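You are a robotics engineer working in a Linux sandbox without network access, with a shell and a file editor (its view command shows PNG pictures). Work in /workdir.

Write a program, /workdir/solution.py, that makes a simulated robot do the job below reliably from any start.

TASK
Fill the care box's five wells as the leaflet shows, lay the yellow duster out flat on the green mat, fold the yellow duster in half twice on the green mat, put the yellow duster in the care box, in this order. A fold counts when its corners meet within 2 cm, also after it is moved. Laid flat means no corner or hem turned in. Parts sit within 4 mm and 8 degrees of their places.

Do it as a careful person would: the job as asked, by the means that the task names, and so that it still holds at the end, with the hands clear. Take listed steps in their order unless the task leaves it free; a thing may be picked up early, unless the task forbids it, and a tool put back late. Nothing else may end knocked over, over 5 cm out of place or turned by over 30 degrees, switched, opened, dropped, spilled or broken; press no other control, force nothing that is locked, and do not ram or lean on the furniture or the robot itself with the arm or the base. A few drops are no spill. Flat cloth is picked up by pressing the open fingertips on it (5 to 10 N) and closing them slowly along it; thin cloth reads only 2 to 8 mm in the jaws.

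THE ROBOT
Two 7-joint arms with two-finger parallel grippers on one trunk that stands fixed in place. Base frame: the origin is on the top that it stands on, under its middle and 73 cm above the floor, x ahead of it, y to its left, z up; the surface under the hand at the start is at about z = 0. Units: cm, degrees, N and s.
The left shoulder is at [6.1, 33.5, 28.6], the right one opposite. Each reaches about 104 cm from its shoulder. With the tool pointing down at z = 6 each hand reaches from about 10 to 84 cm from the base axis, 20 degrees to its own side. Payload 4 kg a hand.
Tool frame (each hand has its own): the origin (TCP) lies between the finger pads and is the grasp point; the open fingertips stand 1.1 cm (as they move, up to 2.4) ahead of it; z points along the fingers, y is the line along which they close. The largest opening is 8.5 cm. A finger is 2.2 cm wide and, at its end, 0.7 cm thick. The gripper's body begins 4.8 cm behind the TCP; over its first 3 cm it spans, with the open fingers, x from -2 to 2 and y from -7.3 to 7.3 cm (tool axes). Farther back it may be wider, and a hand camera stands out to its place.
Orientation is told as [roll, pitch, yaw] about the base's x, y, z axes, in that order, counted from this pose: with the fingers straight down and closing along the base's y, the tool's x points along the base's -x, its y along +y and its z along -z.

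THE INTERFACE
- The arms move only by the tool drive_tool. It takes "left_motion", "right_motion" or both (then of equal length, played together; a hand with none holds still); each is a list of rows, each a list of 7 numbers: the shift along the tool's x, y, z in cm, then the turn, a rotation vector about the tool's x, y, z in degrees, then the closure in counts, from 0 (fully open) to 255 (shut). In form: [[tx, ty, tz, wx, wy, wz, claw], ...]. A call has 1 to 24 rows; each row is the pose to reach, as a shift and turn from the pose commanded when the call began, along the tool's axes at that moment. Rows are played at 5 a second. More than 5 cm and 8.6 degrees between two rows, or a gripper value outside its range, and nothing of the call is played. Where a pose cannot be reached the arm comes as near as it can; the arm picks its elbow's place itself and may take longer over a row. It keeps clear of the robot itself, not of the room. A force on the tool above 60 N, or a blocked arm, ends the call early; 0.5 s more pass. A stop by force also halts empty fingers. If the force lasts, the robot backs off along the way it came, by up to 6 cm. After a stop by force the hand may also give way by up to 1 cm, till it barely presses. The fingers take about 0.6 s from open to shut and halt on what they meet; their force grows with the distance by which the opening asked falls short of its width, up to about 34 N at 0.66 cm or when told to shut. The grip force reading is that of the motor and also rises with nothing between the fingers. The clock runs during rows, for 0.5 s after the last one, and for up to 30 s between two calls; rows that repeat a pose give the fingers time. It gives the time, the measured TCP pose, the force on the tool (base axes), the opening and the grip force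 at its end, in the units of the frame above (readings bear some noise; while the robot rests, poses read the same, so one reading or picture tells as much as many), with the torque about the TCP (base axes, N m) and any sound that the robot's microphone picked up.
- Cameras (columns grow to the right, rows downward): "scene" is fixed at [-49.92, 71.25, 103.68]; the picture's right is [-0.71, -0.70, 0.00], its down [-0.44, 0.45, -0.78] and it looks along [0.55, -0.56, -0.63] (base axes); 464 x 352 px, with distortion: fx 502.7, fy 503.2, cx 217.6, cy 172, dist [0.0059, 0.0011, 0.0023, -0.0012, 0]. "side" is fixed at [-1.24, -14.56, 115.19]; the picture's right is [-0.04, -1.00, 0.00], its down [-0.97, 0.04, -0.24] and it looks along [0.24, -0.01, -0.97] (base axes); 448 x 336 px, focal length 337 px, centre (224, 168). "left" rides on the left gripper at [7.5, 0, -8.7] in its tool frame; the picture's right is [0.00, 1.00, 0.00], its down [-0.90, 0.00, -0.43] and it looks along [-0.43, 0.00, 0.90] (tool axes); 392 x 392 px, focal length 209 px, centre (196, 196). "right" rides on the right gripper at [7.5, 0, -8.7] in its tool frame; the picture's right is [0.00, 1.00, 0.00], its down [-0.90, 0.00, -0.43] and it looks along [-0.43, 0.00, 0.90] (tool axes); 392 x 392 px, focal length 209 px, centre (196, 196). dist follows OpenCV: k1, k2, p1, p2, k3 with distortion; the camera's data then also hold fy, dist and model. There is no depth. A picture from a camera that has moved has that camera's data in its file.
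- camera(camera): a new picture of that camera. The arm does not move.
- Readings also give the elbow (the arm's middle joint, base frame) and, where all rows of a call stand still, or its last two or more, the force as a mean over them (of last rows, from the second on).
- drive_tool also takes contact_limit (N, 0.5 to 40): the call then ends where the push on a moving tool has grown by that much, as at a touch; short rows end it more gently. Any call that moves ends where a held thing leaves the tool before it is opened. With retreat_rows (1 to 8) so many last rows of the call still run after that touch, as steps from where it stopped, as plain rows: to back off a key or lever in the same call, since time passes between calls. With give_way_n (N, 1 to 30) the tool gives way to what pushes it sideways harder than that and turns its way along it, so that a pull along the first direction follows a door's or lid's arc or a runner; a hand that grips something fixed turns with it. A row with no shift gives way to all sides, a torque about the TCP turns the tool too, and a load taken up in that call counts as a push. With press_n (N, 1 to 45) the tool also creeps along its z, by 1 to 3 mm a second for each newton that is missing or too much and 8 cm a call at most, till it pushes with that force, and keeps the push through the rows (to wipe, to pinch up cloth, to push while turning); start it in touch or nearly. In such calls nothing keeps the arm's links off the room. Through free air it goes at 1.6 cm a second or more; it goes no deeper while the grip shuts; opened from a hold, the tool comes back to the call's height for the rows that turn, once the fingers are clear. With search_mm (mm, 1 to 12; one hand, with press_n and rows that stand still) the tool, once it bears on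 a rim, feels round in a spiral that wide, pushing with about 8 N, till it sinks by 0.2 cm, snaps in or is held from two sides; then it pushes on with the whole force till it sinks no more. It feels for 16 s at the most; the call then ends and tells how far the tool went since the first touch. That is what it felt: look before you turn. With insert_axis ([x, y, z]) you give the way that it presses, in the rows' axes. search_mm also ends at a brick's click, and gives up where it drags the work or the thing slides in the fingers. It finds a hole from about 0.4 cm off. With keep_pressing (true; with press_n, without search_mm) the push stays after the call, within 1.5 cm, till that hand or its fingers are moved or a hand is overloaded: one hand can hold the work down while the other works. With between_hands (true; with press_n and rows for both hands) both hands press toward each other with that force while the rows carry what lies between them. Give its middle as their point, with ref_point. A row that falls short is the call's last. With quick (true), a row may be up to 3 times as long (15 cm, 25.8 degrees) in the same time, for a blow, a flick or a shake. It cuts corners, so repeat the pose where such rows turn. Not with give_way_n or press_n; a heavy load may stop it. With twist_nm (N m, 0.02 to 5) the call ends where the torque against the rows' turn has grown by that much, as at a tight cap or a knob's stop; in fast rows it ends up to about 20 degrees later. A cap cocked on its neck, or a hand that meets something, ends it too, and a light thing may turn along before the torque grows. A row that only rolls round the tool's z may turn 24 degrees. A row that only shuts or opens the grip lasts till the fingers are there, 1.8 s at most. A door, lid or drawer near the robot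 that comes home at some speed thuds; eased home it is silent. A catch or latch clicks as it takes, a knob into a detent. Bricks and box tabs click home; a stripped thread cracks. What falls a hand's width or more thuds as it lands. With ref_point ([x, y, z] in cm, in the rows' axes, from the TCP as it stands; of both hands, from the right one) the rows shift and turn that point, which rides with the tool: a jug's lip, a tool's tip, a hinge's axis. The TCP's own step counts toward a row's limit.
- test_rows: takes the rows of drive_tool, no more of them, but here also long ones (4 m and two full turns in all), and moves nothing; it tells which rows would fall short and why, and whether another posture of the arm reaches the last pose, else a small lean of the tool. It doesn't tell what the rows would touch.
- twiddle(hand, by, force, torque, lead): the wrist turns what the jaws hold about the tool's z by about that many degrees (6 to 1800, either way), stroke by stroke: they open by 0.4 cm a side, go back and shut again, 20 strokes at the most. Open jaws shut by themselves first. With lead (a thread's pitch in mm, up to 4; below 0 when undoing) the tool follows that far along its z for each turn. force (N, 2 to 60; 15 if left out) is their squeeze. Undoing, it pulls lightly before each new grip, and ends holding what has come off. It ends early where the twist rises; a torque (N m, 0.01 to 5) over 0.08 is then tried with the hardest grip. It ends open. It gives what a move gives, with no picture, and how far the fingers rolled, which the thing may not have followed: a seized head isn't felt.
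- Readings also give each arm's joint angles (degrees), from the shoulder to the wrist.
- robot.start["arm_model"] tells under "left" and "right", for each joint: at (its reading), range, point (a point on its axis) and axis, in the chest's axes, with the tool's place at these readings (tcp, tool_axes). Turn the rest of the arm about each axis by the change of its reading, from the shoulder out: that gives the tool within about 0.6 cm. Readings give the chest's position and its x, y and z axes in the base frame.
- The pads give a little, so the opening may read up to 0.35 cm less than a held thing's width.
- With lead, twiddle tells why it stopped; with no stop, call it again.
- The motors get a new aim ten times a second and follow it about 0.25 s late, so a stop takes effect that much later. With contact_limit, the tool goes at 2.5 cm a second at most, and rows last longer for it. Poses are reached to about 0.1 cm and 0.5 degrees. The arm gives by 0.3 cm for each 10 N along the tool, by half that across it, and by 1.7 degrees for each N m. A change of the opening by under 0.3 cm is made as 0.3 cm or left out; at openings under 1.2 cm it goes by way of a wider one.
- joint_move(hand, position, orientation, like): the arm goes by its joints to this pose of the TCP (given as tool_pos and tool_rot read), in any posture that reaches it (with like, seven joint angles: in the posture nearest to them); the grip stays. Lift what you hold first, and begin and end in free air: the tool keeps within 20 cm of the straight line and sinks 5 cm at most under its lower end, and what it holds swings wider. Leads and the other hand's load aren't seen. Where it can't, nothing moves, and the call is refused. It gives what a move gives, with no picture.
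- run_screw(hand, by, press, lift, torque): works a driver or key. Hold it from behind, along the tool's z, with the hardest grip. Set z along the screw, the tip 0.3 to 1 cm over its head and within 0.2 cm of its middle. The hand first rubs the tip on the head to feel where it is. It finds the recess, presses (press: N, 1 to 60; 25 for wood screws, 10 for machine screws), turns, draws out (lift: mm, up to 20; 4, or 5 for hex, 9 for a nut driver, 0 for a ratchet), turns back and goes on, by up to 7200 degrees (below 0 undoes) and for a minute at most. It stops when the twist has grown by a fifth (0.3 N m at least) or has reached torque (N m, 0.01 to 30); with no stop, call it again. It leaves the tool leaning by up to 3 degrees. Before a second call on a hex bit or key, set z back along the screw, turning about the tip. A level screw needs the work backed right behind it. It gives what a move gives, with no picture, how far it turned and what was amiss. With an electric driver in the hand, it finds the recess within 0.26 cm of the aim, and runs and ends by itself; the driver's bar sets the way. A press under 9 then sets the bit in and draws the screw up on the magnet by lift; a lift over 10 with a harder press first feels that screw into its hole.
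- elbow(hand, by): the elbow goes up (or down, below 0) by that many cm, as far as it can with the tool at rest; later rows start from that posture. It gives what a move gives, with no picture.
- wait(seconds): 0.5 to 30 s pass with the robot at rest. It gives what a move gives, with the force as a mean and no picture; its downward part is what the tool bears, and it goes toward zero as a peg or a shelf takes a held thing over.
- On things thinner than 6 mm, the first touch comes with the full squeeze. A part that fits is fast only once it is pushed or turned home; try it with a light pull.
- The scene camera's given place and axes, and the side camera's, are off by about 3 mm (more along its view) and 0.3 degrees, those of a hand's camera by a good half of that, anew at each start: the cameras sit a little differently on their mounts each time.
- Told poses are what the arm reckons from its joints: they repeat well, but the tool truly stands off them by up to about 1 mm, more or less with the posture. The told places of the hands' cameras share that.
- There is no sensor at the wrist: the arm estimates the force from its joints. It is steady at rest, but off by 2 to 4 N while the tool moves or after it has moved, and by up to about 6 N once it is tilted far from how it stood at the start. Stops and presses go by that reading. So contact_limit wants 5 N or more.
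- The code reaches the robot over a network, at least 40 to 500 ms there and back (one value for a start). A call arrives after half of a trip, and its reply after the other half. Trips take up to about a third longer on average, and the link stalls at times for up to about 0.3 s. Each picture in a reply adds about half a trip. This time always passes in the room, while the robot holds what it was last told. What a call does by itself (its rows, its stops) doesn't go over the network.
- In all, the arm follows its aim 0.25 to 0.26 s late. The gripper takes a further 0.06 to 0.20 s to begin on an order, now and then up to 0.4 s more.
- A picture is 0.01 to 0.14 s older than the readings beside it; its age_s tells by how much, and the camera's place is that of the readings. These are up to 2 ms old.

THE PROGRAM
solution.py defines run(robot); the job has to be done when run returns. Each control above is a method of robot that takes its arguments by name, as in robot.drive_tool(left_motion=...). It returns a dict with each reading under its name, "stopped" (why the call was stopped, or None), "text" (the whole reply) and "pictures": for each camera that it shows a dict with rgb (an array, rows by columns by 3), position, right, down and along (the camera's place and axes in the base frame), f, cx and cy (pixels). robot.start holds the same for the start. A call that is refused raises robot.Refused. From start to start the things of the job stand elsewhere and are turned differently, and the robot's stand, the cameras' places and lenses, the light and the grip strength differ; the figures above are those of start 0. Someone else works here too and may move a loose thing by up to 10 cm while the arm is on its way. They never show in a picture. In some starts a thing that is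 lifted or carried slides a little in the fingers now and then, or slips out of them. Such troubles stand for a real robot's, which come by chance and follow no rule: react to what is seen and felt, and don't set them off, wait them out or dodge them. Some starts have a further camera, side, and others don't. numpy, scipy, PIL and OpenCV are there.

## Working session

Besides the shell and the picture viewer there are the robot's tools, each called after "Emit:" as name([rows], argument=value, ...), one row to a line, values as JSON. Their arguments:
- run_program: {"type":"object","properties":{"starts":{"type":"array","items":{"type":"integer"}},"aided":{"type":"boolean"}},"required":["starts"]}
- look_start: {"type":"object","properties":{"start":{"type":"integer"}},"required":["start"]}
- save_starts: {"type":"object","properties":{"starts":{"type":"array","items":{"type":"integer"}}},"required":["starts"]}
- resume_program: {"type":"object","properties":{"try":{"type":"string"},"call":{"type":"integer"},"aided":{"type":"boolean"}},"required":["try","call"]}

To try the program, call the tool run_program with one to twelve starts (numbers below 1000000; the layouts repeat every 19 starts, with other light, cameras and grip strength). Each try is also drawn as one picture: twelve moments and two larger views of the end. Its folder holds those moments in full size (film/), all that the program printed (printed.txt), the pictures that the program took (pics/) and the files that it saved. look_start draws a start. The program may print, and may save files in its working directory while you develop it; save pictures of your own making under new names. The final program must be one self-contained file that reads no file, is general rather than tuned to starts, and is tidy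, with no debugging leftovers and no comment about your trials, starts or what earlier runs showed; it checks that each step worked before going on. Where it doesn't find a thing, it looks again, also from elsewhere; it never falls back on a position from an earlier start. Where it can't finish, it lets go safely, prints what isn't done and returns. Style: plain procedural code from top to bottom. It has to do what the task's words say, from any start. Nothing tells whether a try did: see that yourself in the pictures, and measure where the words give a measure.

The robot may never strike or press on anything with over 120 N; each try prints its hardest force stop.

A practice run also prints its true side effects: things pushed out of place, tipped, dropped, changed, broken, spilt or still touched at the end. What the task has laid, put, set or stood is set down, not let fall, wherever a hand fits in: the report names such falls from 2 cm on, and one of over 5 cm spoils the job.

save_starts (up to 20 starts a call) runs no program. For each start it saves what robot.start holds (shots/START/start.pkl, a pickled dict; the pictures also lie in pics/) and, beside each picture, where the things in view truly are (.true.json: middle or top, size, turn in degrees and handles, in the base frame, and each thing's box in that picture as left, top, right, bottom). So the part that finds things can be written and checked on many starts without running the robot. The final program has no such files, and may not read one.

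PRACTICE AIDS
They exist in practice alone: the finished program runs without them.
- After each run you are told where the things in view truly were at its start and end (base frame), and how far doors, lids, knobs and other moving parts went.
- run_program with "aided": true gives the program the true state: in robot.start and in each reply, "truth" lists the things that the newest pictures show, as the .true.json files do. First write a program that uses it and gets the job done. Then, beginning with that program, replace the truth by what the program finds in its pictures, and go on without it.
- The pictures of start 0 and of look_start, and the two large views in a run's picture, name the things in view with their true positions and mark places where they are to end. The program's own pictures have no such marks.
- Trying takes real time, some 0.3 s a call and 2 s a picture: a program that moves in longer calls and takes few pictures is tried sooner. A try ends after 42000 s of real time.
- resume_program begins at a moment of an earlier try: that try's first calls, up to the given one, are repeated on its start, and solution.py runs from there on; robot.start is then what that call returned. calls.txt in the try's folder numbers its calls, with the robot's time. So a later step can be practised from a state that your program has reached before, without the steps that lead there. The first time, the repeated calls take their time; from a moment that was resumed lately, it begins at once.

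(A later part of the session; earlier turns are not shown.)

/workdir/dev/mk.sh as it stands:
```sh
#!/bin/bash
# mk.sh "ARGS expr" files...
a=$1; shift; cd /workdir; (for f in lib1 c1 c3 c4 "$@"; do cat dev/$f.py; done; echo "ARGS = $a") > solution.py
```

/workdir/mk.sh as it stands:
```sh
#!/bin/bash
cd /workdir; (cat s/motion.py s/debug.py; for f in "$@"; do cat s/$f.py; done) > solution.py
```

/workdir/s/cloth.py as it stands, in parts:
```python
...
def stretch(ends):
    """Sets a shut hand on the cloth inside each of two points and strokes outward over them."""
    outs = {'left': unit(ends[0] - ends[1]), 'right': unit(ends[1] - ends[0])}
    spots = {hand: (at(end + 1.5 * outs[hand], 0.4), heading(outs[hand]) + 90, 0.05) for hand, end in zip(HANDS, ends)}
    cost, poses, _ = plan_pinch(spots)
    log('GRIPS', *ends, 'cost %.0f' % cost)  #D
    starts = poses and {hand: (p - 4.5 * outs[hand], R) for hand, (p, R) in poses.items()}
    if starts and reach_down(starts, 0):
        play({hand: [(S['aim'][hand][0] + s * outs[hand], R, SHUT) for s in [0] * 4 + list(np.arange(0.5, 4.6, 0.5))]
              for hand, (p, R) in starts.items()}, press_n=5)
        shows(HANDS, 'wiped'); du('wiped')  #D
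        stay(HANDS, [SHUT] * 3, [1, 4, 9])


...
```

View /workdir/v/a.png

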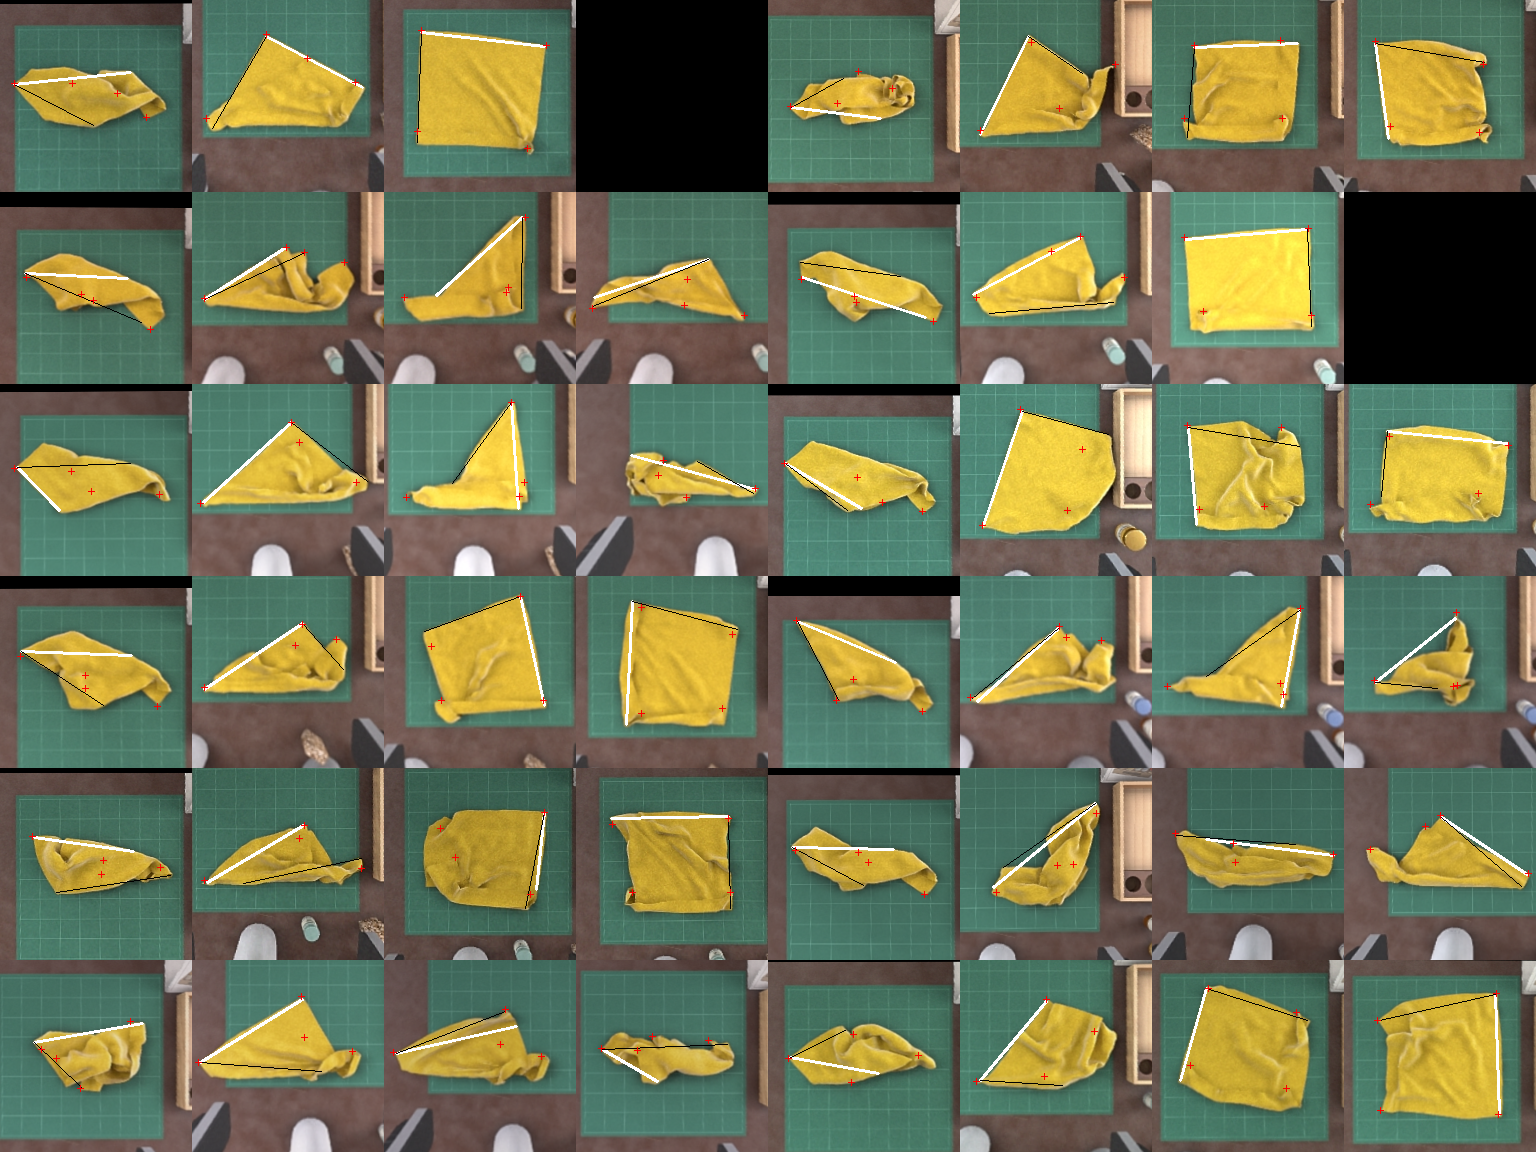

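```bash
cd /workdir && sed -i 's/\[SHUT\] \* 3, \[1, 4, 9\]/[SHUT] * 3, [1, 4, 8]/' s/cloth.py && ./mk.sh vision places models parts cloth x3 && python3 dev/mock3.py '023_start13' flat
```

```text
13 flat (None, None) 0.5/32 | 
```

Emit:
run_program(starts=[0,1,2,3,4,5,6,7,9,11,12,13], aided=true)

```text
start 0: the program ran to its end; ended at 465 s after 177 calls; force stops 0; side effects: none; picture: runs/024_start0/film.png
truly, at the start (base frame, cm): oak oil bottle middle [14.6, -15.5, 5.3], turned 42.0 degrees; beeswax jar middle [5.4, -23.9, 2.4], turned 27.0 degrees; green touch-up pot middle [17.6, -32.7, 2.8], turned -34.0 degrees; blue touch-up pot middle [14.8, -26.2, 2.8], turned -96.0 degrees; cork block middle [22.6, -16.7, 3.5], turned 106.0 degrees; yellow duster middle [39.3, 41.0, 1.8], its own corners [[46.7, 43.2, 0.1], [38.9, 39.1, 1.3], [25.6, 41.4, 0.1], [42.0, 50.7, 0.1]], 30% lying open; green mat top [39.5, 8.5, 0.2], turned -90.0 degrees; care box top [44.1, -28.5, 0.8], turned -90.0 degrees; care leaflet middle [65.4, -34.0, 13.3], turned -90.0 degrees; care box middle [41.0, -28.5, 1.8], turned -90.0 degrees
truly, at the end (base frame, cm): oak oil bottle middle [14.6, -15.5, 5.3], turned 42.0 degrees; beeswax jar middle [5.4, -23.9, 2.4], turned 27.0 degrees; green touch-up pot middle [17.6, -32.7, 2.8], turned -34.0 degrees; blue touch-up pot middle [14.8, -26.2, 2.8], turned -96.0 degrees; cork block middle [22.6, -16.7, 3.5], turned 106.0 degrees; yellow duster middle [38.6, 9.6, 0.4], its own corners [[54.0, 24.9, 0.9], [23.5, 25.1, 0.3], [26.6, -5.8, 1.3], [53.7, -6.2, 0.4]], 90% lying open; green mat top [39.5, 8.5, 0.2], turned -90.0 degrees; care box top [44.1, -28.5, 0.8], turned -90.0 degrees; care box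 middle [41.0, -28.5, 1.8], turned -90.0 degrees
FAILED the duster does not come to lie flat

start 1: the program ran to its end; ended at 248 s after 102 calls; force stops 0; side effects: none; picture: runs/024_start1/film.png
truly, at the start (base frame, cm): oak oil bottle middle [6.6, -23.9, 5.3], turned -45.0 degrees; beeswax jar middle [13.6, -23.2, 2.4], turned -16.0 degrees; green touch-up pot middle [10.3, -12.3, 2.8], turned -127.0 degrees; blue touch-up pot middle [21.2, -28.5, 2.8], turned -79.0 degrees; cork block middle [22.1, -17.3, 3.5], turned -139.0 degrees; yellow duster middle [32.5, 42.0, 1.8], its own corners [[41.5, 45.8, 0.1], [32.3, 39.0, 0.1], [19.2, 40.4, 0.1], [35.4, 51.7, 0.1]], 33% lying open; green mat top [39.5, 13.5, 0.2], turned -90.0 degrees; care box top [44.1, -23.5, 0.8], turned -90.0 degrees; care box middle [41.0, -23.5, 1.8], turned -90.0 degrees; care leaflet middle [65.4, -29.0, 13.3], turned -90.0 degrees
truly, at the end (base frame, cm): oak oil bottle middle [6.6, -23.9, 5.3], turned -45.0 degrees; beeswax jar middle [13.6, -23.2, 2.4], turned -16.0 degrees; green touch-up pot middle [10.3, -12.3, 2.8], turned -127.0 degrees; blue touch-up pot middle [21.2, -28.5, 2.8], turned -79.0 degrees; cork block middle [22.1, -17.3, 3.5], turned -139.0 degrees; yellow duster middle [39.0, 13.7, 0.3], its own corners [[54.4, 29.1, 0.6], [23.8, 29.3, 0.3], [23.8, -1.9, 0.3], [54.6, -1.9, 0.3]], 99% lying open; green mat top [39.5, 13.5, 0.2], turned -90.0 degrees; care box top [44.1, -23.5, 0.8], turned -90.0 degrees; care box middle [41.0, -23.5, 1.8], turned -90.0 degrees; care leaflet middle [65.4, -29.0, 13.3], turned -90.0 degrees

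start 2: the program ran to its end; ended at 400 s after 176 calls; force stops 0; side effects: none; picture: runs/024_start2/film.png
truly, at the start (base frame, cm): oak oil bottle middle [4.2, -15.2, 5.3], turned 3.0 degrees; beeswax jar middle [20.5, -6.7, 2.4], turned -96.0 degrees; green touch-up pot middle [11.3, 6.7, 2.8], turned -121.0 degrees; blue touch-up pot middle [10.2, -4.6, 2.8], turned 34.0 degrees; cork block middle [19.7, -15.2, 3.5], turned -5.0 degrees; yellow duster middle [36.1, 59.7, 1.5], its own corners [[44.3, 60.2, 0.1], [35.4, 55.1, 0.1], [23.4, 60.8, 0.1], [39.6, 67.0, -4.5]], 32% lying open; green mat top [39.5, 23.5, 0.2], turned -90.0 degrees; care box top [44.1, -13.5, 0.8], turned -90.0 degrees; care box middle [41.0, -13.5, 1.8], turned -90.0 degrees; care leaflet middle [65.4, -19.0, 13.3], turned -90.0 degrees
truly, at the end (base frame, cm): oak oil bottle middle [4.2, -15.2, 5.3], turned 3.0 degrees; beeswax jar middle [20.5, -6.7, 2.4], turned -96.0 degrees; green touch-up pot middle [11.3, 6.7, 2.8], turned -121.0 degrees; blue touch-up pot middle [10.2, -4.6, 2.8], turned 34.0 degrees; cork block middle [19.7, -15.2, 3.5], turned -5.0 degrees; yellow duster middle [43.5, 30.1, 0.6], its own corners [[27.3, 13.5, 0.4], [32.7, 43.4, 0.3], [59.0, 45.7, 0.4], [57.5, 19.2, 0.4]], 74% lying open; green mat top [39.5, 23.5, 0.2], turned -90.0 degrees; care box top [44.1, -13.5, 0.8], turned -90.0 degrees; care box middle [41.0, -13.5, 1.8], turned -90.0 degrees; care leaflet middle [65.4, -19.0, 13.3], turned -90.0 degrees
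FAILED the duster does not come to lie flat

start 3: the program ran to its end; ended at 407 s after 171 calls; force stops 0; side effects: none; picture: runs/024_start3/film.png
truly, at the start (base frame, cm): oak oil bottle middle [14.6, -27.8, 5.3], turned -8.0 degrees; beeswax jar middle [27.3, -42.5, 2.4], turned 67.0 degrees; green touch-up pot middle [13.8, 6.9, 2.8], turned -33.0 degrees; blue touch-up pot middle [17.2, -8.5, 2.8], turned 113.0 degrees; cork block middle [16.9, -20.5, 3.5], turned -62.0 degrees; yellow duster middle [32.2, 60.8, 1.7], its own corners [[40.7, 66.2, 0.1], [33.2, 57.6, 0.2], [18.7, 56.3, 0.1], [33.5, 67.2, -4.9]], 30% lying open; green mat top [39.5, 23.5, 0.2], turned -90.0 degrees; care box top [44.1, -13.5, 0.8], turned -90.0 degrees; care box middle [41.0, -13.5, 1.8], turned -90.0 degrees; care leaflet middle [65.4, -19.0, 13.3], turned -90.0 degrees
truly, at the end (base frame, cm): oak oil bottle middle [14.6, -27.8, 5.3], turned -8.0 degrees; beeswax jar middle [27.3, -42.5, 2.4], turned 67.0 degrees; green touch-up pot middle [13.8, 6.9, 2.8], turned -33.0 degrees; blue touch-up pot middle [17.2, -8.5, 2.8], turned 113.0 degrees; cork block middle [16.9, -20.5, 3.5], turned -62.0 degrees; yellow duster middle [37.0, 22.5, 0.6], its own corners [[23.2, 38.9, 1.1], [52.3, 35.0, 1.4], [51.0, 11.2, 0.3], [22.5, 11.4, 0.3]], 79% lying open; green mat top [39.5, 23.5, 0.2], turned -90.0 degrees; care box top [44.1, -13.5, 0.8], turned -90.0 degrees; care box middle [41.0, -13.5, 1.8], turned -90.0 degrees; care leaflet middle [65.4, -19.0, 13.3], turned -90.0 degrees
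FAILED the duster does not come to lie flat

start 4: the program ran to its end; ended at 341 s after 176 calls; force stops 0; side effects: none; picture: runs/024_start4/film.png
truly, at the start (base frame, cm): oak oil bottle middle [8.3, -6.4, 5.3], turned -131.0 degrees; beeswax jar middle [24.4, -23.1, 2.4], turned 80.0 degrees; green touch-up pot middle [20.0, 1.1, 2.8], turned -134.0 degrees; blue touch-up pot middle [14.3, -14.5, 2.8], turned -64.0 degrees; cork block middle [8.1, 13.3, 3.5], turned -71.0 degrees; yellow duster middle [31.9, 61.7, 1.8], its own corners [[38.9, 64.1, 0.1], [30.9, 62.0, 0.1], [19.3, 60.1, 0.1], [34.8, 71.3, 0.1]], 30% lying open; green mat top [39.5, 33.5, 0.2], turned -90.0 degrees; care box top [44.1, -3.5, 0.8], turned -90.0 degrees; care box middle [41.0, -3.5, 1.8], turned -90.0 degrees; care leaflet middle [65.4, -9.0, 13.3], turned -90.0 degrees
truly, at the end (base frame, cm): oak oil bottle middle [8.3, -6.4, 5.3], turned -131.0 degrees; beeswax jar middle [24.4, -23.1, 2.4], turned 80.0 degrees; green touch-up pot middle [20.0, 1.1, 2.8], turned -134.0 degrees; blue touch-up pot middle [14.3, -14.5, 2.8], turned -64.0 degrees; cork block middle [8.1, 13.3, 3.5], turned -71.0 degrees; yellow duster middle [40.0, 36.5, 1.2], its own corners [[43.8, 45.8, 1.2], [42.3, 49.7, 2.2], [38.4, 45.4, 0.4], [43.5, 19.3, 3.4]], 38% lying open; green mat top [39.5, 33.5, 0.2], turned -90.0 degrees; care box top [44.1, -3.5, 0.8], turned -90.0 degrees; care box middle [41.0, -3.5, 1.8], turned -90.0 degrees; care leaflet middle [65.4, -9.0, 13.3], turned -90.0 degrees
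FAILED the duster does not come to lie flat

start 5: the program ran to its end; ended at 473 s after 209 calls; force stops 0; side effects: none; picture: runs/024_start5/film.png
truly, at the start (base frame, cm): oak oil bottle middle [23.9, -24.1, 5.3], turned 55.0 degrees; beeswax jar middle [20.0, 6.2, 2.4], turned -49.0 degrees; green touch-up pot middle [22.3, -9.0, 2.8], turned 164.0 degrees; blue touch-up pot middle [11.6, -13.8, 2.8], turned 58.0 degrees; cork block middle [15.7, -24.3, 3.5], turned -144.0 degrees; yellow duster middle [37.6, 67.8, 1.8], its own corners [[46.4, 68.7, 0.1], [36.5, 67.8, 0.3], [23.8, 70.0, 0.1], [43.3, 73.4, 0.1]], 29% lying open; green mat top [39.5, 33.5, 0.2], turned -90.0 degrees; care box top [44.1, -3.5, 0.8], turned -90.0 degrees; care box middle [41.0, -3.5, 1.8], turned -90.0 degrees; care leaflet middle [65.4, -9.0, 13.3], turned -90.0 degrees
truly, at the end (base frame, cm): oak oil bottle middle [23.9, -24.1, 5.3], turned 55.0 degrees; beeswax jar middle [20.0, 6.2, 2.4], turned -49.0 degrees; green touch-up pot middle [22.3, -9.0, 2.8], turned 164.0 degrees; blue touch-up pot middle [11.6, -13.8, 2.8], turned 58.0 degrees; cork block middle [15.7, -24.3, 3.5], turned -144.0 degrees; yellow duster middle [45.3, 36.4, 1.2], its own corners [[36.6, 37.4, 0.3], [41.5, 17.5, 0.9], [41.0, 40.5, 0.5], [47.4, 49.3, 0.3]], 45% lying open; green mat top [39.5, 33.5, 0.2], turned -90.0 degrees; care box top [44.1, -3.5, 0.8], turned -90.0 degrees; care box middle [41.0, -3.5, 1.8], turned -90.0 degrees; care leaflet middle [65.4, -9.0, 13.3], turned -90.0 degrees
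FAILED the duster does not come to lie flat

start 6: the program ran to its end; ended at 508 s after 193 calls; force stops 0; side effects: none; picture: runs/024_start6/film.png
truly, at the start (base frame, cm): oak oil bottle middle [22.8, -27.4, 5.3], turned -136.0 degrees; beeswax jar middle [5.6, -11.6, 2.4], turned 79.0 degrees; green touch-up pot middle [1.1, -20.2, 2.8], turned 138.0 degrees; blue touch-up pot middle [39.3, -42.7, 2.8], turned 47.0 degrees; cork block middle [9.5, 2.5, 3.5], turned -35.0 degrees; yellow duster middle [27.6, 51.5, 1.4], its own corners [[35.0, 56.0, 0.1], [27.0, 50.6, 0.4], [15.2, 47.2, 0.1], [29.0, 56.9, -5.9]], 30% lying open; green mat top [39.5, 13.5, 0.2], turned -90.0 degrees; care box top [44.1, -23.5, 0.8], turned -90.0 degrees; care box middle [41.0, -23.5, 1.8], turned -90.0 degrees; care leaflet middle [65.4, -29.0, 13.3], turned -90.0 degrees
truly, at the end (base frame, cm): oak oil bottle middle [22.8, -27.4, 5.3], turned -136.0 degrees; beeswax jar middle [5.6, -11.6, 2.4], turned 79.0 degrees; green touch-up pot middle [1.1, -20.2, 2.8], turned 138.0 degrees; blue touch-up pot middle [39.3, -42.7, 2.8], turned 47.0 degrees; cork block middle [9.5, 2.5, 3.5], turned -35.0 degrees; yellow duster middle [41.6, 12.8, 1.7], its own corners [[40.2, 24.2, 1.6], [40.8, 17.8, 4.6], [39.7, 2.7, 1.5], [41.2, 21.5, 0.6]], 26% lying open; green mat top [39.5, 13.5, 0.2], turned -90.0 degrees; care box top [44.1, -23.5, 0.8], turned -90.0 degrees; care box middle [41.0, -23.5, 1.8], turned -90.0 degrees; care leaflet middle [65.4, -29.0, 13.3], turned -90.0 degrees
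FAILED the duster does not come to lie flat

start 7: the program ran to its end; ended at 479 s after 198 calls; force stops 0; side effects: none; picture: runs/024_start7/film.png
truly, at the start (base frame, cm): oak oil bottle middle [13.2, -15.5, 5.3], turned -144.0 degrees; beeswax jar middle [20.5, -39.7, 2.4], turned -94.0 degrees; green touch-up pot middle [22.1, -25.7, 2.8], turned -173.0 degrees; blue touch-up pot middle [19.7, -11.7, 2.8], turned 8.0 degrees; cork block middle [36.1, -39.4, 3.5], turned -93.0 degrees; yellow duster middle [33.1, 50.7, 1.7], its own corners [[40.7, 51.5, 0.1], [32.2, 49.3, 1.0], [19.3, 51.5, 0.1], [38.0, 54.9, 1.2]], 27% lying open; green mat top [39.5, 13.5, 0.2], turned -90.0 degrees; care box top [44.1, -23.5, 0.8], turned -90.0 degrees; care box middle [41.0, -23.5, 1.8], turned -90.0 degrees; care leaflet middle [65.4, -29.0, 13.3], turned -90.0 degrees
truly, at the end (base frame, cm): oak oil bottle middle [13.2, -15.5, 5.3], turned -144.0 degrees; beeswax jar middle [20.5, -39.7, 2.4], turned -94.0 degrees; green touch-up pot middle [22.1, -25.7, 2.8], turned -173.0 degrees; blue touch-up pot middle [19.7, -11.7, 2.8], turned 8.0 degrees; cork block middle [36.1, -39.4, 3.5], turned -93.0 degrees; yellow duster middle [38.0, 14.3, 0.4], its own corners [[24.1, -2.3, 0.6], [22.1, 27.7, 1.2], [52.3, 30.2, 2.0], [52.5, 1.4, 0.3]], 96% lying open; green mat top [39.5, 13.5, 0.2], turned -90.0 degrees; care box top [44.1, -23.5, 0.8], turned -90.0 degrees; care box middle [41.0, -23.5, 1.8], turned -90.0 degrees; care leaflet middle [65.4, -29.0, 13.3], turned -90.0 degrees
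FAILED the duster does not come to lie flat

start 9: the program ran to its end; ended at 350 s after 155 calls; force stops 0; side effects: none; picture: runs/024_start9/film.png
truly, at the start (base frame, cm): oak oil bottle middle [6.3, -22.3, 5.3], turned -80.0 degrees; beeswax jar middle [11.0, -4.2, 2.4], turned -41.0 degrees; green touch-up pot middle [10.7, 20.4, 2.8], turned -115.0 degrees; blue touch-up pot middle [14.9, -25.3, 2.8], turned 19.0 degrees; cork block middle [10.5, 5.3, 3.5], turned -165.0 degrees; yellow duster middle [27.6, 65.2, 1.4], its own corners [[35.3, 69.5, 0.1], [26.4, 64.6, 0.1], [16.4, 64.1, 0.1], [29.7, 72.5, -4.5]], 32% lying open; green mat top [34.5, 28.5, 0.2], turned -90.0 degrees; care box top [39.1, -8.5, 0.8], turned -90.0 degrees; care box middle [36.0, -8.5, 1.8], turned -90.0 degrees; care leaflet middle [60.4, -14.0, 13.3], turned -90.0 degrees
truly, at the end (base frame, cm): oak oil bottle middle [6.3, -22.3, 5.3], turned -80.0 degrees; beeswax jar middle [11.0, -4.2, 2.4], turned -41.0 degrees; green touch-up pot middle [10.7, 20.4, 2.8], turned -115.0 degrees; blue touch-up pot middle [14.9, -25.3, 2.8], turned 19.0 degrees; cork block middle [10.5, 5.3, 3.5], turned -165.0 degrees; yellow duster middle [21.4, 18.2, 1.2], its own corners [[27.5, 4.9, 0.9], [17.9, 9.3, 1.9], [12.4, 36.4, 0.3], [38.0, 20.7, 0.5]], 51% lying open; green mat top [34.5, 28.5, 0.2], turned -90.0 degrees; care box top [39.1, -8.5, 0.8], turned -90.0 degrees; care box middle [36.0, -8.5, 1.8], turned -90.0 degrees; care leaflet middle [60.4, -14.0, 13.3], turned -90.0 degrees
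FAILED the duster does not come to lie flat

start 11: the program ran to its end; ended at 483 s after 201 calls; force stops 0; side effects: none; picture: runs/024_start11/film.png
truly, at the start (base frame, cm): oak oil bottle middle [16.0, -5.3, 5.3], turned 88.0 degrees; beeswax jar middle [9.0, -7.3, 2.4], turned 81.0 degrees; green touch-up pot middle [15.5, -23.0, 2.8], turned 50.0 degrees; blue touch-up pot middle [4.2, 10.0, 2.8], turned -114.0 degrees; cork block middle [7.8, -17.2, 3.5], turned 1.0 degrees; yellow duster middle [21.0, 59.2, 1.7], its own corners [[29.1, 60.4, 0.1], [20.1, 58.9, 0.1], [8.2, 60.8, 0.1], [24.6, 69.7, 0.1]], 31% lying open; green mat top [34.5, 28.5, 0.2], turned -90.0 degrees; care box top [39.1, -8.5, 0.8], turned -90.0 degrees; care box middle [36.0, -8.5, 1.8], turned -90.0 degrees; care leaflet middle [60.4, -14.0, 13.3], turned -90.0 degrees
truly, at the end (base frame, cm): oak oil bottle middle [16.0, -5.3, 5.3], turned 88.0 degrees; beeswax jar middle [9.0, -7.3, 2.4], turned 81.0 degrees; green touch-up pot middle [15.5, -23.0, 2.8], turned 50.0 degrees; blue touch-up pot middle [4.2, 10.0, 2.8], turned -114.0 degrees; cork block middle [7.8, -17.2, 3.5], turned 1.0 degrees; yellow duster middle [31.9, 31.5, 0.5], its own corners [[18.6, 14.2, 0.8], [48.1, 17.8, 0.3], [45.4, 48.8, 1.0], [18.8, 41.9, 1.2]], 88% lying open; green mat top [34.5, 28.5, 0.2], turned -90.0 degrees; care box top [39.1, -8.5, 0.8], turned -90.0 degrees; care box middle [36.0, -8.5, 1.8], turned -90.0 degrees; care leaflet middle [60.4, -14.0, 13.3], turned -90.0 degrees
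FAILED the duster does not come to lie flat

start 12: the program ran to its end; ended at 219 s after 135 calls; force stops 0; side effects: care duster on the floor; picture: runs/024_start12/film.png
truly, at the start (base frame, cm): oak oil bottle middle [14.4, -23.6, 5.3], turned 76.0 degrees; beeswax jar middle [20.8, -3.0, 2.4], turned 146.0 degrees; green touch-up pot middle [7.4, 13.9, 2.8], turned -128.0 degrees; blue touch-up pot middle [7.0, -7.4, 2.8], turned -159.0 degrees; cork block middle [14.4, -11.4, 3.5], turned -142.0 degrees; yellow duster middle [37.2, 61.8, 1.8], its own corners [[45.1, 65.4, 0.1], [36.6, 61.1, 0.1], [23.2, 60.0, 0.1], [39.8, 70.2, 0.1]], 29% lying open; green mat top [39.5, 33.5, 0.2], turned -90.0 degrees; care box top [44.1, -3.5, 0.8], turned -90.0 degrees; care box middle [41.0, -3.5, 1.8], turned -90.0 degrees; care leaflet middle [65.4, -9.0, 13.3], turned -90.0 degrees
truly, at the end (base frame, cm): oak oil bottle middle [14.4, -23.6, 5.3], turned 76.0 degrees; beeswax jar middle [20.8, -3.0, 2.4], turned 146.0 degrees; green touch-up pot middle [7.4, 13.9, 2.8], turned -128.0 degrees; blue touch-up pot middle [7.0, -7.4, 2.8], turned -159.0 degrees; cork block middle [14.4, -11.4, 3.5], turned -142.0 degrees; yellow duster middle [-13.9, 63.3, -71.8], its own corners [[-13.3, 60.8, -70.5], [-28.2, 56.7, -72.2], [-11.9, 62.9, -71.0], [-10.8, 60.9, -72.9]], 38% lying open; green mat top [39.5, 33.5, 0.2], turned -90.0 degrees; care box middle [41.0, -3.5, 1.8], turned -90.0 degrees
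FAILED the duster is nowhere to be seen

start 13: the program ran to its end; ended at 354 s after 165 calls; force stops 0; side effects: none; picture: runs/024_start13/film.png
truly, at the start (base frame, cm): oak oil bottle middle [35.3, -44.0, 5.3], turned -168.0 degrees; beeswax jar middle [4.9, -15.7, 2.4], turned -130.0 degrees; green touch-up pot middle [17.3, -11.8, 2.8], turned 87.0 degrees; blue touch-up pot middle [0.1, -23.7, 2.8], turned 130.0 degrees; cork block middle [17.7, -23.7, 3.5], turned 18.0 degrees; yellow duster middle [29.3, 51.0, 1.7], its own corners [[36.3, 57.5, 0.1], [29.7, 48.1, 0.1], [17.6, 46.9, 0.1], [28.9, 61.1, 0.1]], 31% lying open; green mat top [34.5, 18.5, 0.2], turned -90.0 degrees; care box top [39.1, -18.5, 0.8], turned -90.0 degrees; care leaflet middle [60.4, -24.0, 13.3], turned -90.0 degrees; care box middle [36.0, -18.5, 1.8], turned -90.0 degrees
truly, at the end (base frame, cm): oak oil bottle middle [35.3, -44.0, 5.3], turned -168.0 degrees; beeswax jar middle [4.9, -15.7, 2.4], turned -130.0 degrees; green touch-up pot middle [17.3, -11.8, 2.8], turned 87.0 degrees; blue touch-up pot middle [0.1, -23.7, 2.8], turned 130.0 degrees; cork block middle [17.7, -23.7, 3.5], turned 18.0 degrees; yellow duster middle [37.4, 17.9, 0.5], its own corners [[47.7, 5.2, 0.3], [54.3, 30.5, 0.4], [23.4, 35.0, 0.5], [22.9, 6.1, 1.5]], 94% lying open; green mat top [34.5, 18.5, 0.2], turned -90.0 degrees; care box top [39.1, -18.5, 0.8], turned -90.0 degrees; care box middle [36.0, -18.5, 1.8], turned -90.0 degrees; care leaflet middle [60.4, -24.0, 13.3], turned -90.0 degrees
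FAILED the duster does not come to lie flat
```

```bash
cd /workdir; python3 dev/t8.py 'runs/024_start[0-5]' op,flat 0.75 23; for n in 0 1 4 12; do echo == $n; grep -E "pinched|taut|TURN|DRAG|LAG|GRIPS|SHORT" runs/024_start$n/log.txt | grep -v "the force" | sed 's/array//g; s/  */ /g' | cut -c1-130; done
```

```text
== 0
[ 39.0| 93|14] DRAG [37.2 37.69 0.3 ] cost 4 -81
[ 54.4| 230|19] pinched [0.41] [0.24]
[ 71.9| 350|27] TURN [38.49 10.3 0.3 ] [45.97 -1.4 0.3 ] span 13.9 spin -37 to 0 cost 29 (106, -8) (17, 0)
[ 96.6| 543|34] pinched [0.0, 0.71] [0.0, 0.24]
[110.5| 706|38] pinched [0.53] [0.27]
[116.9| 785|40] taut 13.9 -> 16.3
[131.1| 864|47] TURN [31.49 12.7 0.3 ] [54.51 0.92 0.3 ] span 25.9 spin -63 to 180 cost 20 (-1, 0) (144, 0)
[154.7| 990|54] pinched [0.0, 0.32] [0.0, 0.32]
[164.6|1114|58] pinched [0.32] [0.24]
[201.6|1443|62] pinched [0.27] [0.27]
[208.0|1499|64] taut 25.9 -> 29.3
[222.0|1564|71] TURN [49.98 15.31 0.3 ] [ 40.99 -10.45 0.3 ] span 27.3 spin 19 to 0 cost 8 (-109, 0) (71, 0)
[243.9|1673|78] pinched [0.44, 0.0] [0.24, 0.0]
[253.4|1766|82] pinched [0.24] [0.24]
[273.4|1877|90] GRIPS [55.14 24.71 0. ] [26.61 -6. 0. ] cost 2
[297.1|1975|102] GRIPS [29.33 26.75 0. ] [58.44 -1.2 0. ] cost 12
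[321.2|2112|114] TURN [49.58 28.9 0.3 ] [23.63 31.92 0.3 ] span 26.1 spin 96 to 180 cost 18 (-6, 0) (-6, 0)
[331.9|2138|123] DRAG [28.99 6.81 0.3 ] cost 4 56
[344.6|2180|128] pinched [0.0] [0.0]
[354.1|2226|132] pinched [0.2] [0.2]
[371.4|2317|140] TURN [40.15 26.83 0.3 ] [45.28 9.87 0.3 ] span 17.7 spin -18 to 0 cost 14 (73, 0) (70, 0)
[390.2|2421|147] pinched [0.0, 0.53] [0.0, 0.24]
[398.9|2502|151] pinched [0.2] [0.2]
[406.6|2566|153] taut 17.7 -> 23.8
[421.9|2630|160] TURN [55.24 20.97 0.3 ] [31.48 9.58 0.3 ] span 26.3 spin 64 to 180 cost 14 (26, 0) (26, 0)
[443.7|2720|167] pinched [0.2, 0.36] [0.2, 0.27]
[449.7|2763|169] taut 26.3 -> 28.2
== 1
[ 34.5| 87|14] DRAG [33.51 49.84 0.3 ] cost 4 53
[ 44.7| 144|19] pinched [0.13] [0.13]
[ 58.7| 238|27] TURN [28.8 25.44 0.3 ] [39.58 1.41 0.3 ] span 26.3 spin -24 to 180 cost 18 (-41, -8) (73, 0)
[ 76.8| 381|34] pinched [0.47, 0.75] [0.36, 0.52]
[ 84.2| 471|38] pinched [0.16] [0.13]
[ 96.1| 599|42] pinched [0.68] [0.44]
[105.3| 685|46] pinched [0.39] [0.39]
[111.2| 762|48] SHORT [('left', ([62.88, 33.29, 32.56]), ([62.98, 31.79, 32.56]))] ["left joints allow a turn about the tool's z o
[111.2| 762|48] taut 26.3 -> 31.5
[122.7| 842|55] TURN [44.07 -2.6 0.3 ] [26.83 0.43 0.3 ] span 17.5 spin 101 to 0 cost 25 (-63, 0) (18, 8)
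[142.3| 975|62] pinched [0.0, 0.68] [0.0, 0.57]
[150.3|1075|66] pinched [0.0] [0.0]
[162.9|1251|70] pinched [0.75] [0.21]
[175.7|1372|74] pinched [0.6] [0.44]
[192.4|1527|78] pinched [0.52] [0.52]
[200.1|1594|80] taut 17.5 -> 23.9
[213.2|1659|87] TURN [39.38 32.29 0.3 ] [30.85 6.33 0.3 ] span 27.3 spin 18 to 180 cost 8 (72, 0) (72, 0)
[232.1|1765|94] pinched [0.23, 0.31] [0.23, 0.23]
== 4
[ 24.7| 66|12] DRAG [33.5 69.05 0.3 ] cost 3 57
[ 34.7| 112|17] pinched [0.0] [0.0]
[ 41.9| 161|21] pinched [0.2] [0.2]
[ 61.6| 270|31] TURN [30.57 45.08 0.3 ] [40.84 20.93 0.3 ] span 26.2 spin -24 to 180 cost 10 (-27, 0) (0, 0)
[ 79.0| 415|38] pinched [0.16, 0.36] [0.16, 0.29]
[ 85.4| 493|40] taut 26.2 -> 31.2
[ 96.7| 569|47] TURN [32.4 52.78 0.3 ] [42.38 30.17 0.3 ] span 24.7 spin -23 to 0 cost 28 (57, 0) (22, 8)
[109.6| 626|54] SHORT [('left', ([32.6 , 53.23, 5.07]), ([32.55, 53.17, 4.26])), ('right', ([41.92, 30.31, 5.04]), ([41.91, 30.11,
[109.6| 626|54] pinched [0.0, 0.16] [0.0, 0.16]
[116.4| 688|58] SHORT [('left', ([32.47, 52.22, 5.1 ]), ([32.33, 52.15, 3.76]))] ["left joints allow a turn about the tool's z of:
[116.4| 688|58] pinched [0.0] [0.0]
[128.7| 831|62] pinched [0.4] [0.16]
[135.6| 893|66] taut 24.7 -> 25.7
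[139.4| 920|67] LAG right [53.1 20.62 3.49] [53.12 22.39 3.85] ["left joints allow a turn about the tool's z of: [250.0, -200.0]",
[142.2| 933|68] LAG right [53.1 20.62 13.49] [53.1 22.16 13.9 ] ["left joints allow a turn about the tool's z of: [240.0, -200.0]"
[145.7| 941|70] LAG right [24. -2.25 26.35] [24.04 -1.1 26. ] ["right joints allow a turn about the tool's z of: [110.0, -310.0]"]
[148.4| 947|73] GRIPS [51.26 48.58 0. ] [25.88 18.69 0. ] cost 2
[154.5| 961|77] LAG right [27.82 20.98 9.75] [27.89 22.58 10.21] ["right joints allow a turn about the tool's z of: [190.0, -230.0
[155.7| 966|78] LAG right [27.82 20.98 3.05] [27.8 22.83 3.48] ["left joints allow a turn about the tool's z of: [270.0, -190.0]",
[169.4|1047|88] DRAG [51.52 66.81 0.3 ] cost 4 -62
[183.0|1159|93] pinched [0.23] [0.2]
[197.1|1252|101] TURN [41.95 50.25 0.3 ] [47.35 25.41 0.3 ] span 25.4 spin -14 to 0 cost 13 (76, 0) (97, 8)
[204.8|1269|105] LAG right [47.39 25.09 9.78] [46.84 24.7 8.87] ["right joints allow a turn about the tool's z of: [230.0, -150.0]
[216.2|1348|108] pinched [0.16, 0.2] [0.16, 0.16]
[223.2|1394|110] taut 25.4 -> 33.0
[237.1|1457|117] TURN [52.88 52.55 0.3 ] [39.31 31.18 0.3 ] span 25.3 spin 35 to 180 cost 16 (54, 0) (21, 8)
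[256.2|1573|124] pinched [0.33, 0.44] [0.33, 0.16]
[264.1|1629|128] pinched [0.2] [0.2]
[270.4|1676|130] taut 25.3 -> 28.6
[282.1|1734|137] GRIPS [52.24 48.38 0. ] [24.61 18.78 0. ] cost 2
[300.3|1821|149] TURN [43.73 36.21 0.3 ] [17.77 39.03 0.3 ] span 26.1 spin 96 to 180 cost 57 (-6, 0) (-36, -16)
[306.7|1843|158] DRAG [43.77 36.56 0.3 ] cost 2 38
[316.4|1888|163] pinched [0.0] [0.0]
[324.5|1940|167] pinched [0.2] [0.2]
== 12
[ 24.3| 57|12] DRAG [37.8 68.08 0.3 ] cost 3 53
[ 38.9| 141|17] pinched [0.0] [0.0]
[ 46.8| 211|21] pinched [0.23] [0.23]
[ 65.9| 344|31] TURN [43.06 51.92 0.3 ] [44.58 29.11 0.3 ] span 22.9 spin -6 to 0 cost 12 (76, 0) (78, 8)
[ 80.6| 444|38] pinched [0.17, 0.2] [0.17, 0.2]
[ 90.0| 535|41] taut 22.9 -> 32.6
[101.7| 594|48] TURN [32.71 37.49 0.3 ] [44.58 17.76 0.3 ] span 23.0 spin -31 to 180 cost 10 (121, 0) (121, 0)
[122.5| 732|55] pinched [0.2, 0.36] [0.2, 0.17]
[127.2| 774|57] taut 23.0 -> 24.0
[139.9| 838|64] GRIPS [53.92 46. 0. ] [29.57 18.43 0. ] cost 2
[167.5| 979|84] DRAG [-9.59 59.94 0.3 ] cost 5 102
[177.8|1004|89] pinched [0.0] [0.0]
[184.3|1023|93] pinched [0.0] [0.0]
[191.5|1044|97] pinched [0.0] [0.0]
[197.7|1061|101] pinched [0.0] [0.0]
```

View /workdir/v/a.png

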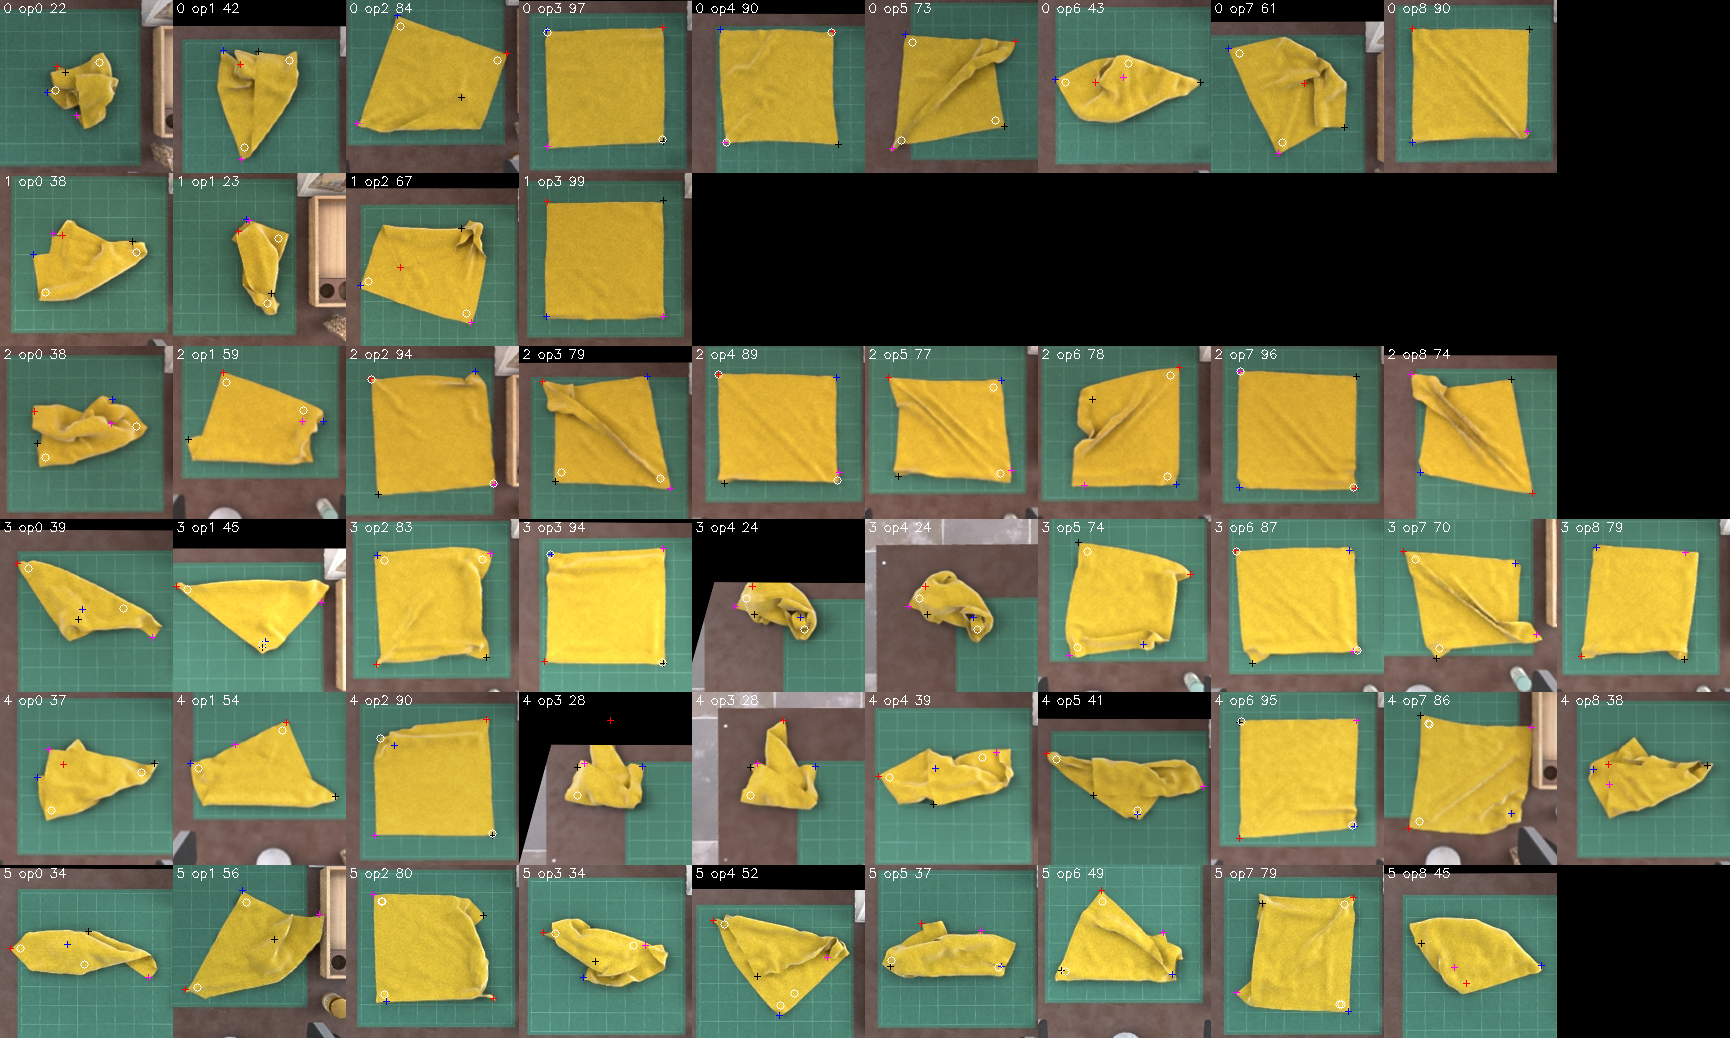

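```bash
cd /workdir && python3 dev/t8.py 'runs/024_start[6-9]+runs/024_start1[1-3]' op,flat 0.75 23; grep -h "wiped [lr]" runs/024_start{0,2,3,4,12}/log.txt | sed 's/  */ /g' | cut -c1-100 | head -12; sed -n '/\[321.2/,/\[331.9/p' runs/024_start0/log.txt | cut -c1-330;  sed -n '/\[300.3/,/\[306.7/p' runs/024_start4/log.txt | cut -c1-330
```

```text
[287.4|1941|96] wiped left [56.08, 25.76, 2.75] F [-1.7, -1.4, 4.5] gap 0.0 gf 6.4 q [ 6 46 -3 93 3 
[287.4|1941|96] wiped right [25.44, -7.2, 2.62] F [0.7, 1.2, 1.0] gap 0.0 gf 27.3 q [ 37 36 -21 129 
[311.6|2040|108] wiped left [28.78, 27.79, 2.88] F [2.9, -2.0, 1.8] gap 0.2 gf 33.7 q [ 11 32 -5 138
[311.6|2040|108] wiped right [59.43, -1.9, 2.77] F [-3.5, 5.8, 3.7] gap 0.0 gf 27.0 q [ 24 59 -14 65
[193.9|1311|78] wiped left [55.61, 36.21, 2.9] F [-3.6, -4.8, 6.1] gap 0.2 gf 39.1 q [-14 47 -16 95 
[193.9|1311|78] wiped right [26.33, 1.6, 2.71] F [3.9, 0.0, 4.4] gap 0.0 gf 5.5 q [ 46 40 -19 115 26
[261.7|1667|108] wiped left [53.58, 42.28, 2.74] F [0.4, -4.3, 3.6] gap 0.0 gf 31.2 q [-22 46 -17 98
[261.7|1667|108] wiped right [23.08, 9.05, 2.84] F [2.4, 1.4, 3.2] gap 0.0 gf 32.5 q [ 58 43 -14 106
[392.5|2377|170] wiped left [54.59, 40.93, 2.77] F [-2.5, -2.5, 3.3] gap 0.24 gf 25.5 q [-26 49 -27 
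[392.5|2377|170] wiped right [21.84, 8.55, 2.61] F [0.5, 0.6, 5.1] gap 0.0 gf 3.9 q [ 82 42 19 107 -
[226.2|1461|93] wiped left [56.96, 42.33, 2.74] F [-5.4, -5.3, 5.7] gap 0.0 gf 33.9 q [ -9 47 2 91 -
[226.2|1461|93] wiped right [26.4, 12.38, 2.73] F [5.3, 5.0, 5.1] gap 0.0 gf 32.7 q [ 56 46 -14 98 1
[321.2|2111|114] op5 duster [[49.9, 1.6, 0.3], [51.9, 30.8, 0.2], [21.4, 34.3, 1.5], [27.2, 4.3, 0.3]] 3.4 0.73
[321.2|2111|114] area 704 rect [35.69 18.15  0.  ] -6.2225341796875 32.05240839701702 29.2133353317393 [1.64 0.05 8.97 0.42]
[321.2|2111|114] pairs [(25.3, [52.0, 31.0], [21.0, 34.0]), (26.6, [21.0, 34.0], [28.0, 5.0]), (34.8, [49.0, 2.0], [52.0, 31.0])]
[321.2|2112|114] TURN [49.58 28.9   0.3 ] [23.63 31.92  0.3 ] span 26.1 spin 96 to 180 cost 18 (-6, 0) (-6, 0)
[327.2|2124|117] TEST right hand would fall short: row 9, 10 (row 9: the arm would meet the other arm; short by 4.8 cm and 0.0 degrees; no clear posture reaches the last pose from here; it does with the tool turned by [15.0, -2.0, 0.0] degrees about the base axes)
[327.2|2126|118] TEST right hand would fall short: row 9, 10 (row 9: the arm would meet the other arm; short by 5.3 cm and 0.0 degrees; no clear posture reaches the last pose from here; it does with the tool turned by [15.0, -2.0, 0.0] degrees about the base axes)
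[327.2|2128|119] TEST right hand would fall short: row 9, 10 (row 9: the arm would meet the other arm; short by 4.6 cm and 0.0 degrees; no clear posture reaches the last pose from here; it does with the tool turned by [15.0, -2.0, 0.0] degrees about the base axes)
[327.2|2130|120] TEST right hand would fall short: row 9, 10 (row 9: the arm would meet the other arm; short by 6.5 cm and 0.0 degrees; no clear posture reaches the last pose from here; it does with the tool turned by [15.0, -2.0, 0.0] degrees about the base axes)
[327.2|2132|121] TEST right hand would fall short: row 8, 9, 10 (row 8: the arm would meet the other arm; short by 4.7 cm and 0.0 degrees; no clear posture reaches the last pose from here; it does with the tool turned by [15.0, -2.0, 0.0] degrees about the base axes)
[331.9|2137|123] REFUSED right [23.63 31.92 26.  ] it found no way there; nothing moved
[300.3|1820|149] op7 duster [[15.8, 41.8, 0.1], [20.0, 14.5, 0.3], [42.9, 9.1, 0.1], [46.0, 38.7, 0.4]] 2.9 0.86
[300.3|1820|149] area 838 rect [29.6 25.   0. ] -6.2948760986328125 30.710352528092418 30.343887624623083 [0.63 0.54 5.28 0.92]
[300.3|1820|149] pairs [(9.3, [46.0, 38.0], [16.0, 41.0]), (22.5, [41.0, 9.0], [46.0, 38.0]), (22.5, [43.0, 9.0], [46.0, 38.0])]
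[300.3|1821|149] TURN [43.73 36.21  0.3 ] [17.77 39.03  0.3 ] span 26.1 spin 96 to 180 cost 57 (-6, 0) (-36, -16)
[304.4|1833|152] TEST right hand would fall short: row 9, 10 (row 9: the arm would meet the other arm; short by 3.0 cm and 3.0 degrees; another posture of the arm reaches the last pose)
[304.4|1836|153] TEST right hand would fall short: row 7, 8, 9, 10 (row 7: the arm would meet the other arm; short by 2.4 cm and 2.0 degrees; another posture of the arm reaches the last pose)
[304.4|1837|154] TEST right hand would fall short: row 9 (row 9: the arm would meet the other arm; short by 1.6 cm and 1.0 degrees; another posture of the arm reaches the last pose)
[304.4|1838|155] TEST right hand would fall short: row 7, 8, 9, 10 (row 7: the arm would meet the other arm; short by 6.3 cm and 4.0 degrees; another posture of the arm reaches the last pose)
[304.4|1840|156] TEST right hand would fall short: row 7, 8, 9, 10 (row 7: the arm would meet the other arm; short by 5.7 cm and 3.0 degrees; another posture of the arm reaches the last pose)
[306.7|1843|158] REFUSED right [18.3  38.65 26.  ] it found no way there; nothing moved
```

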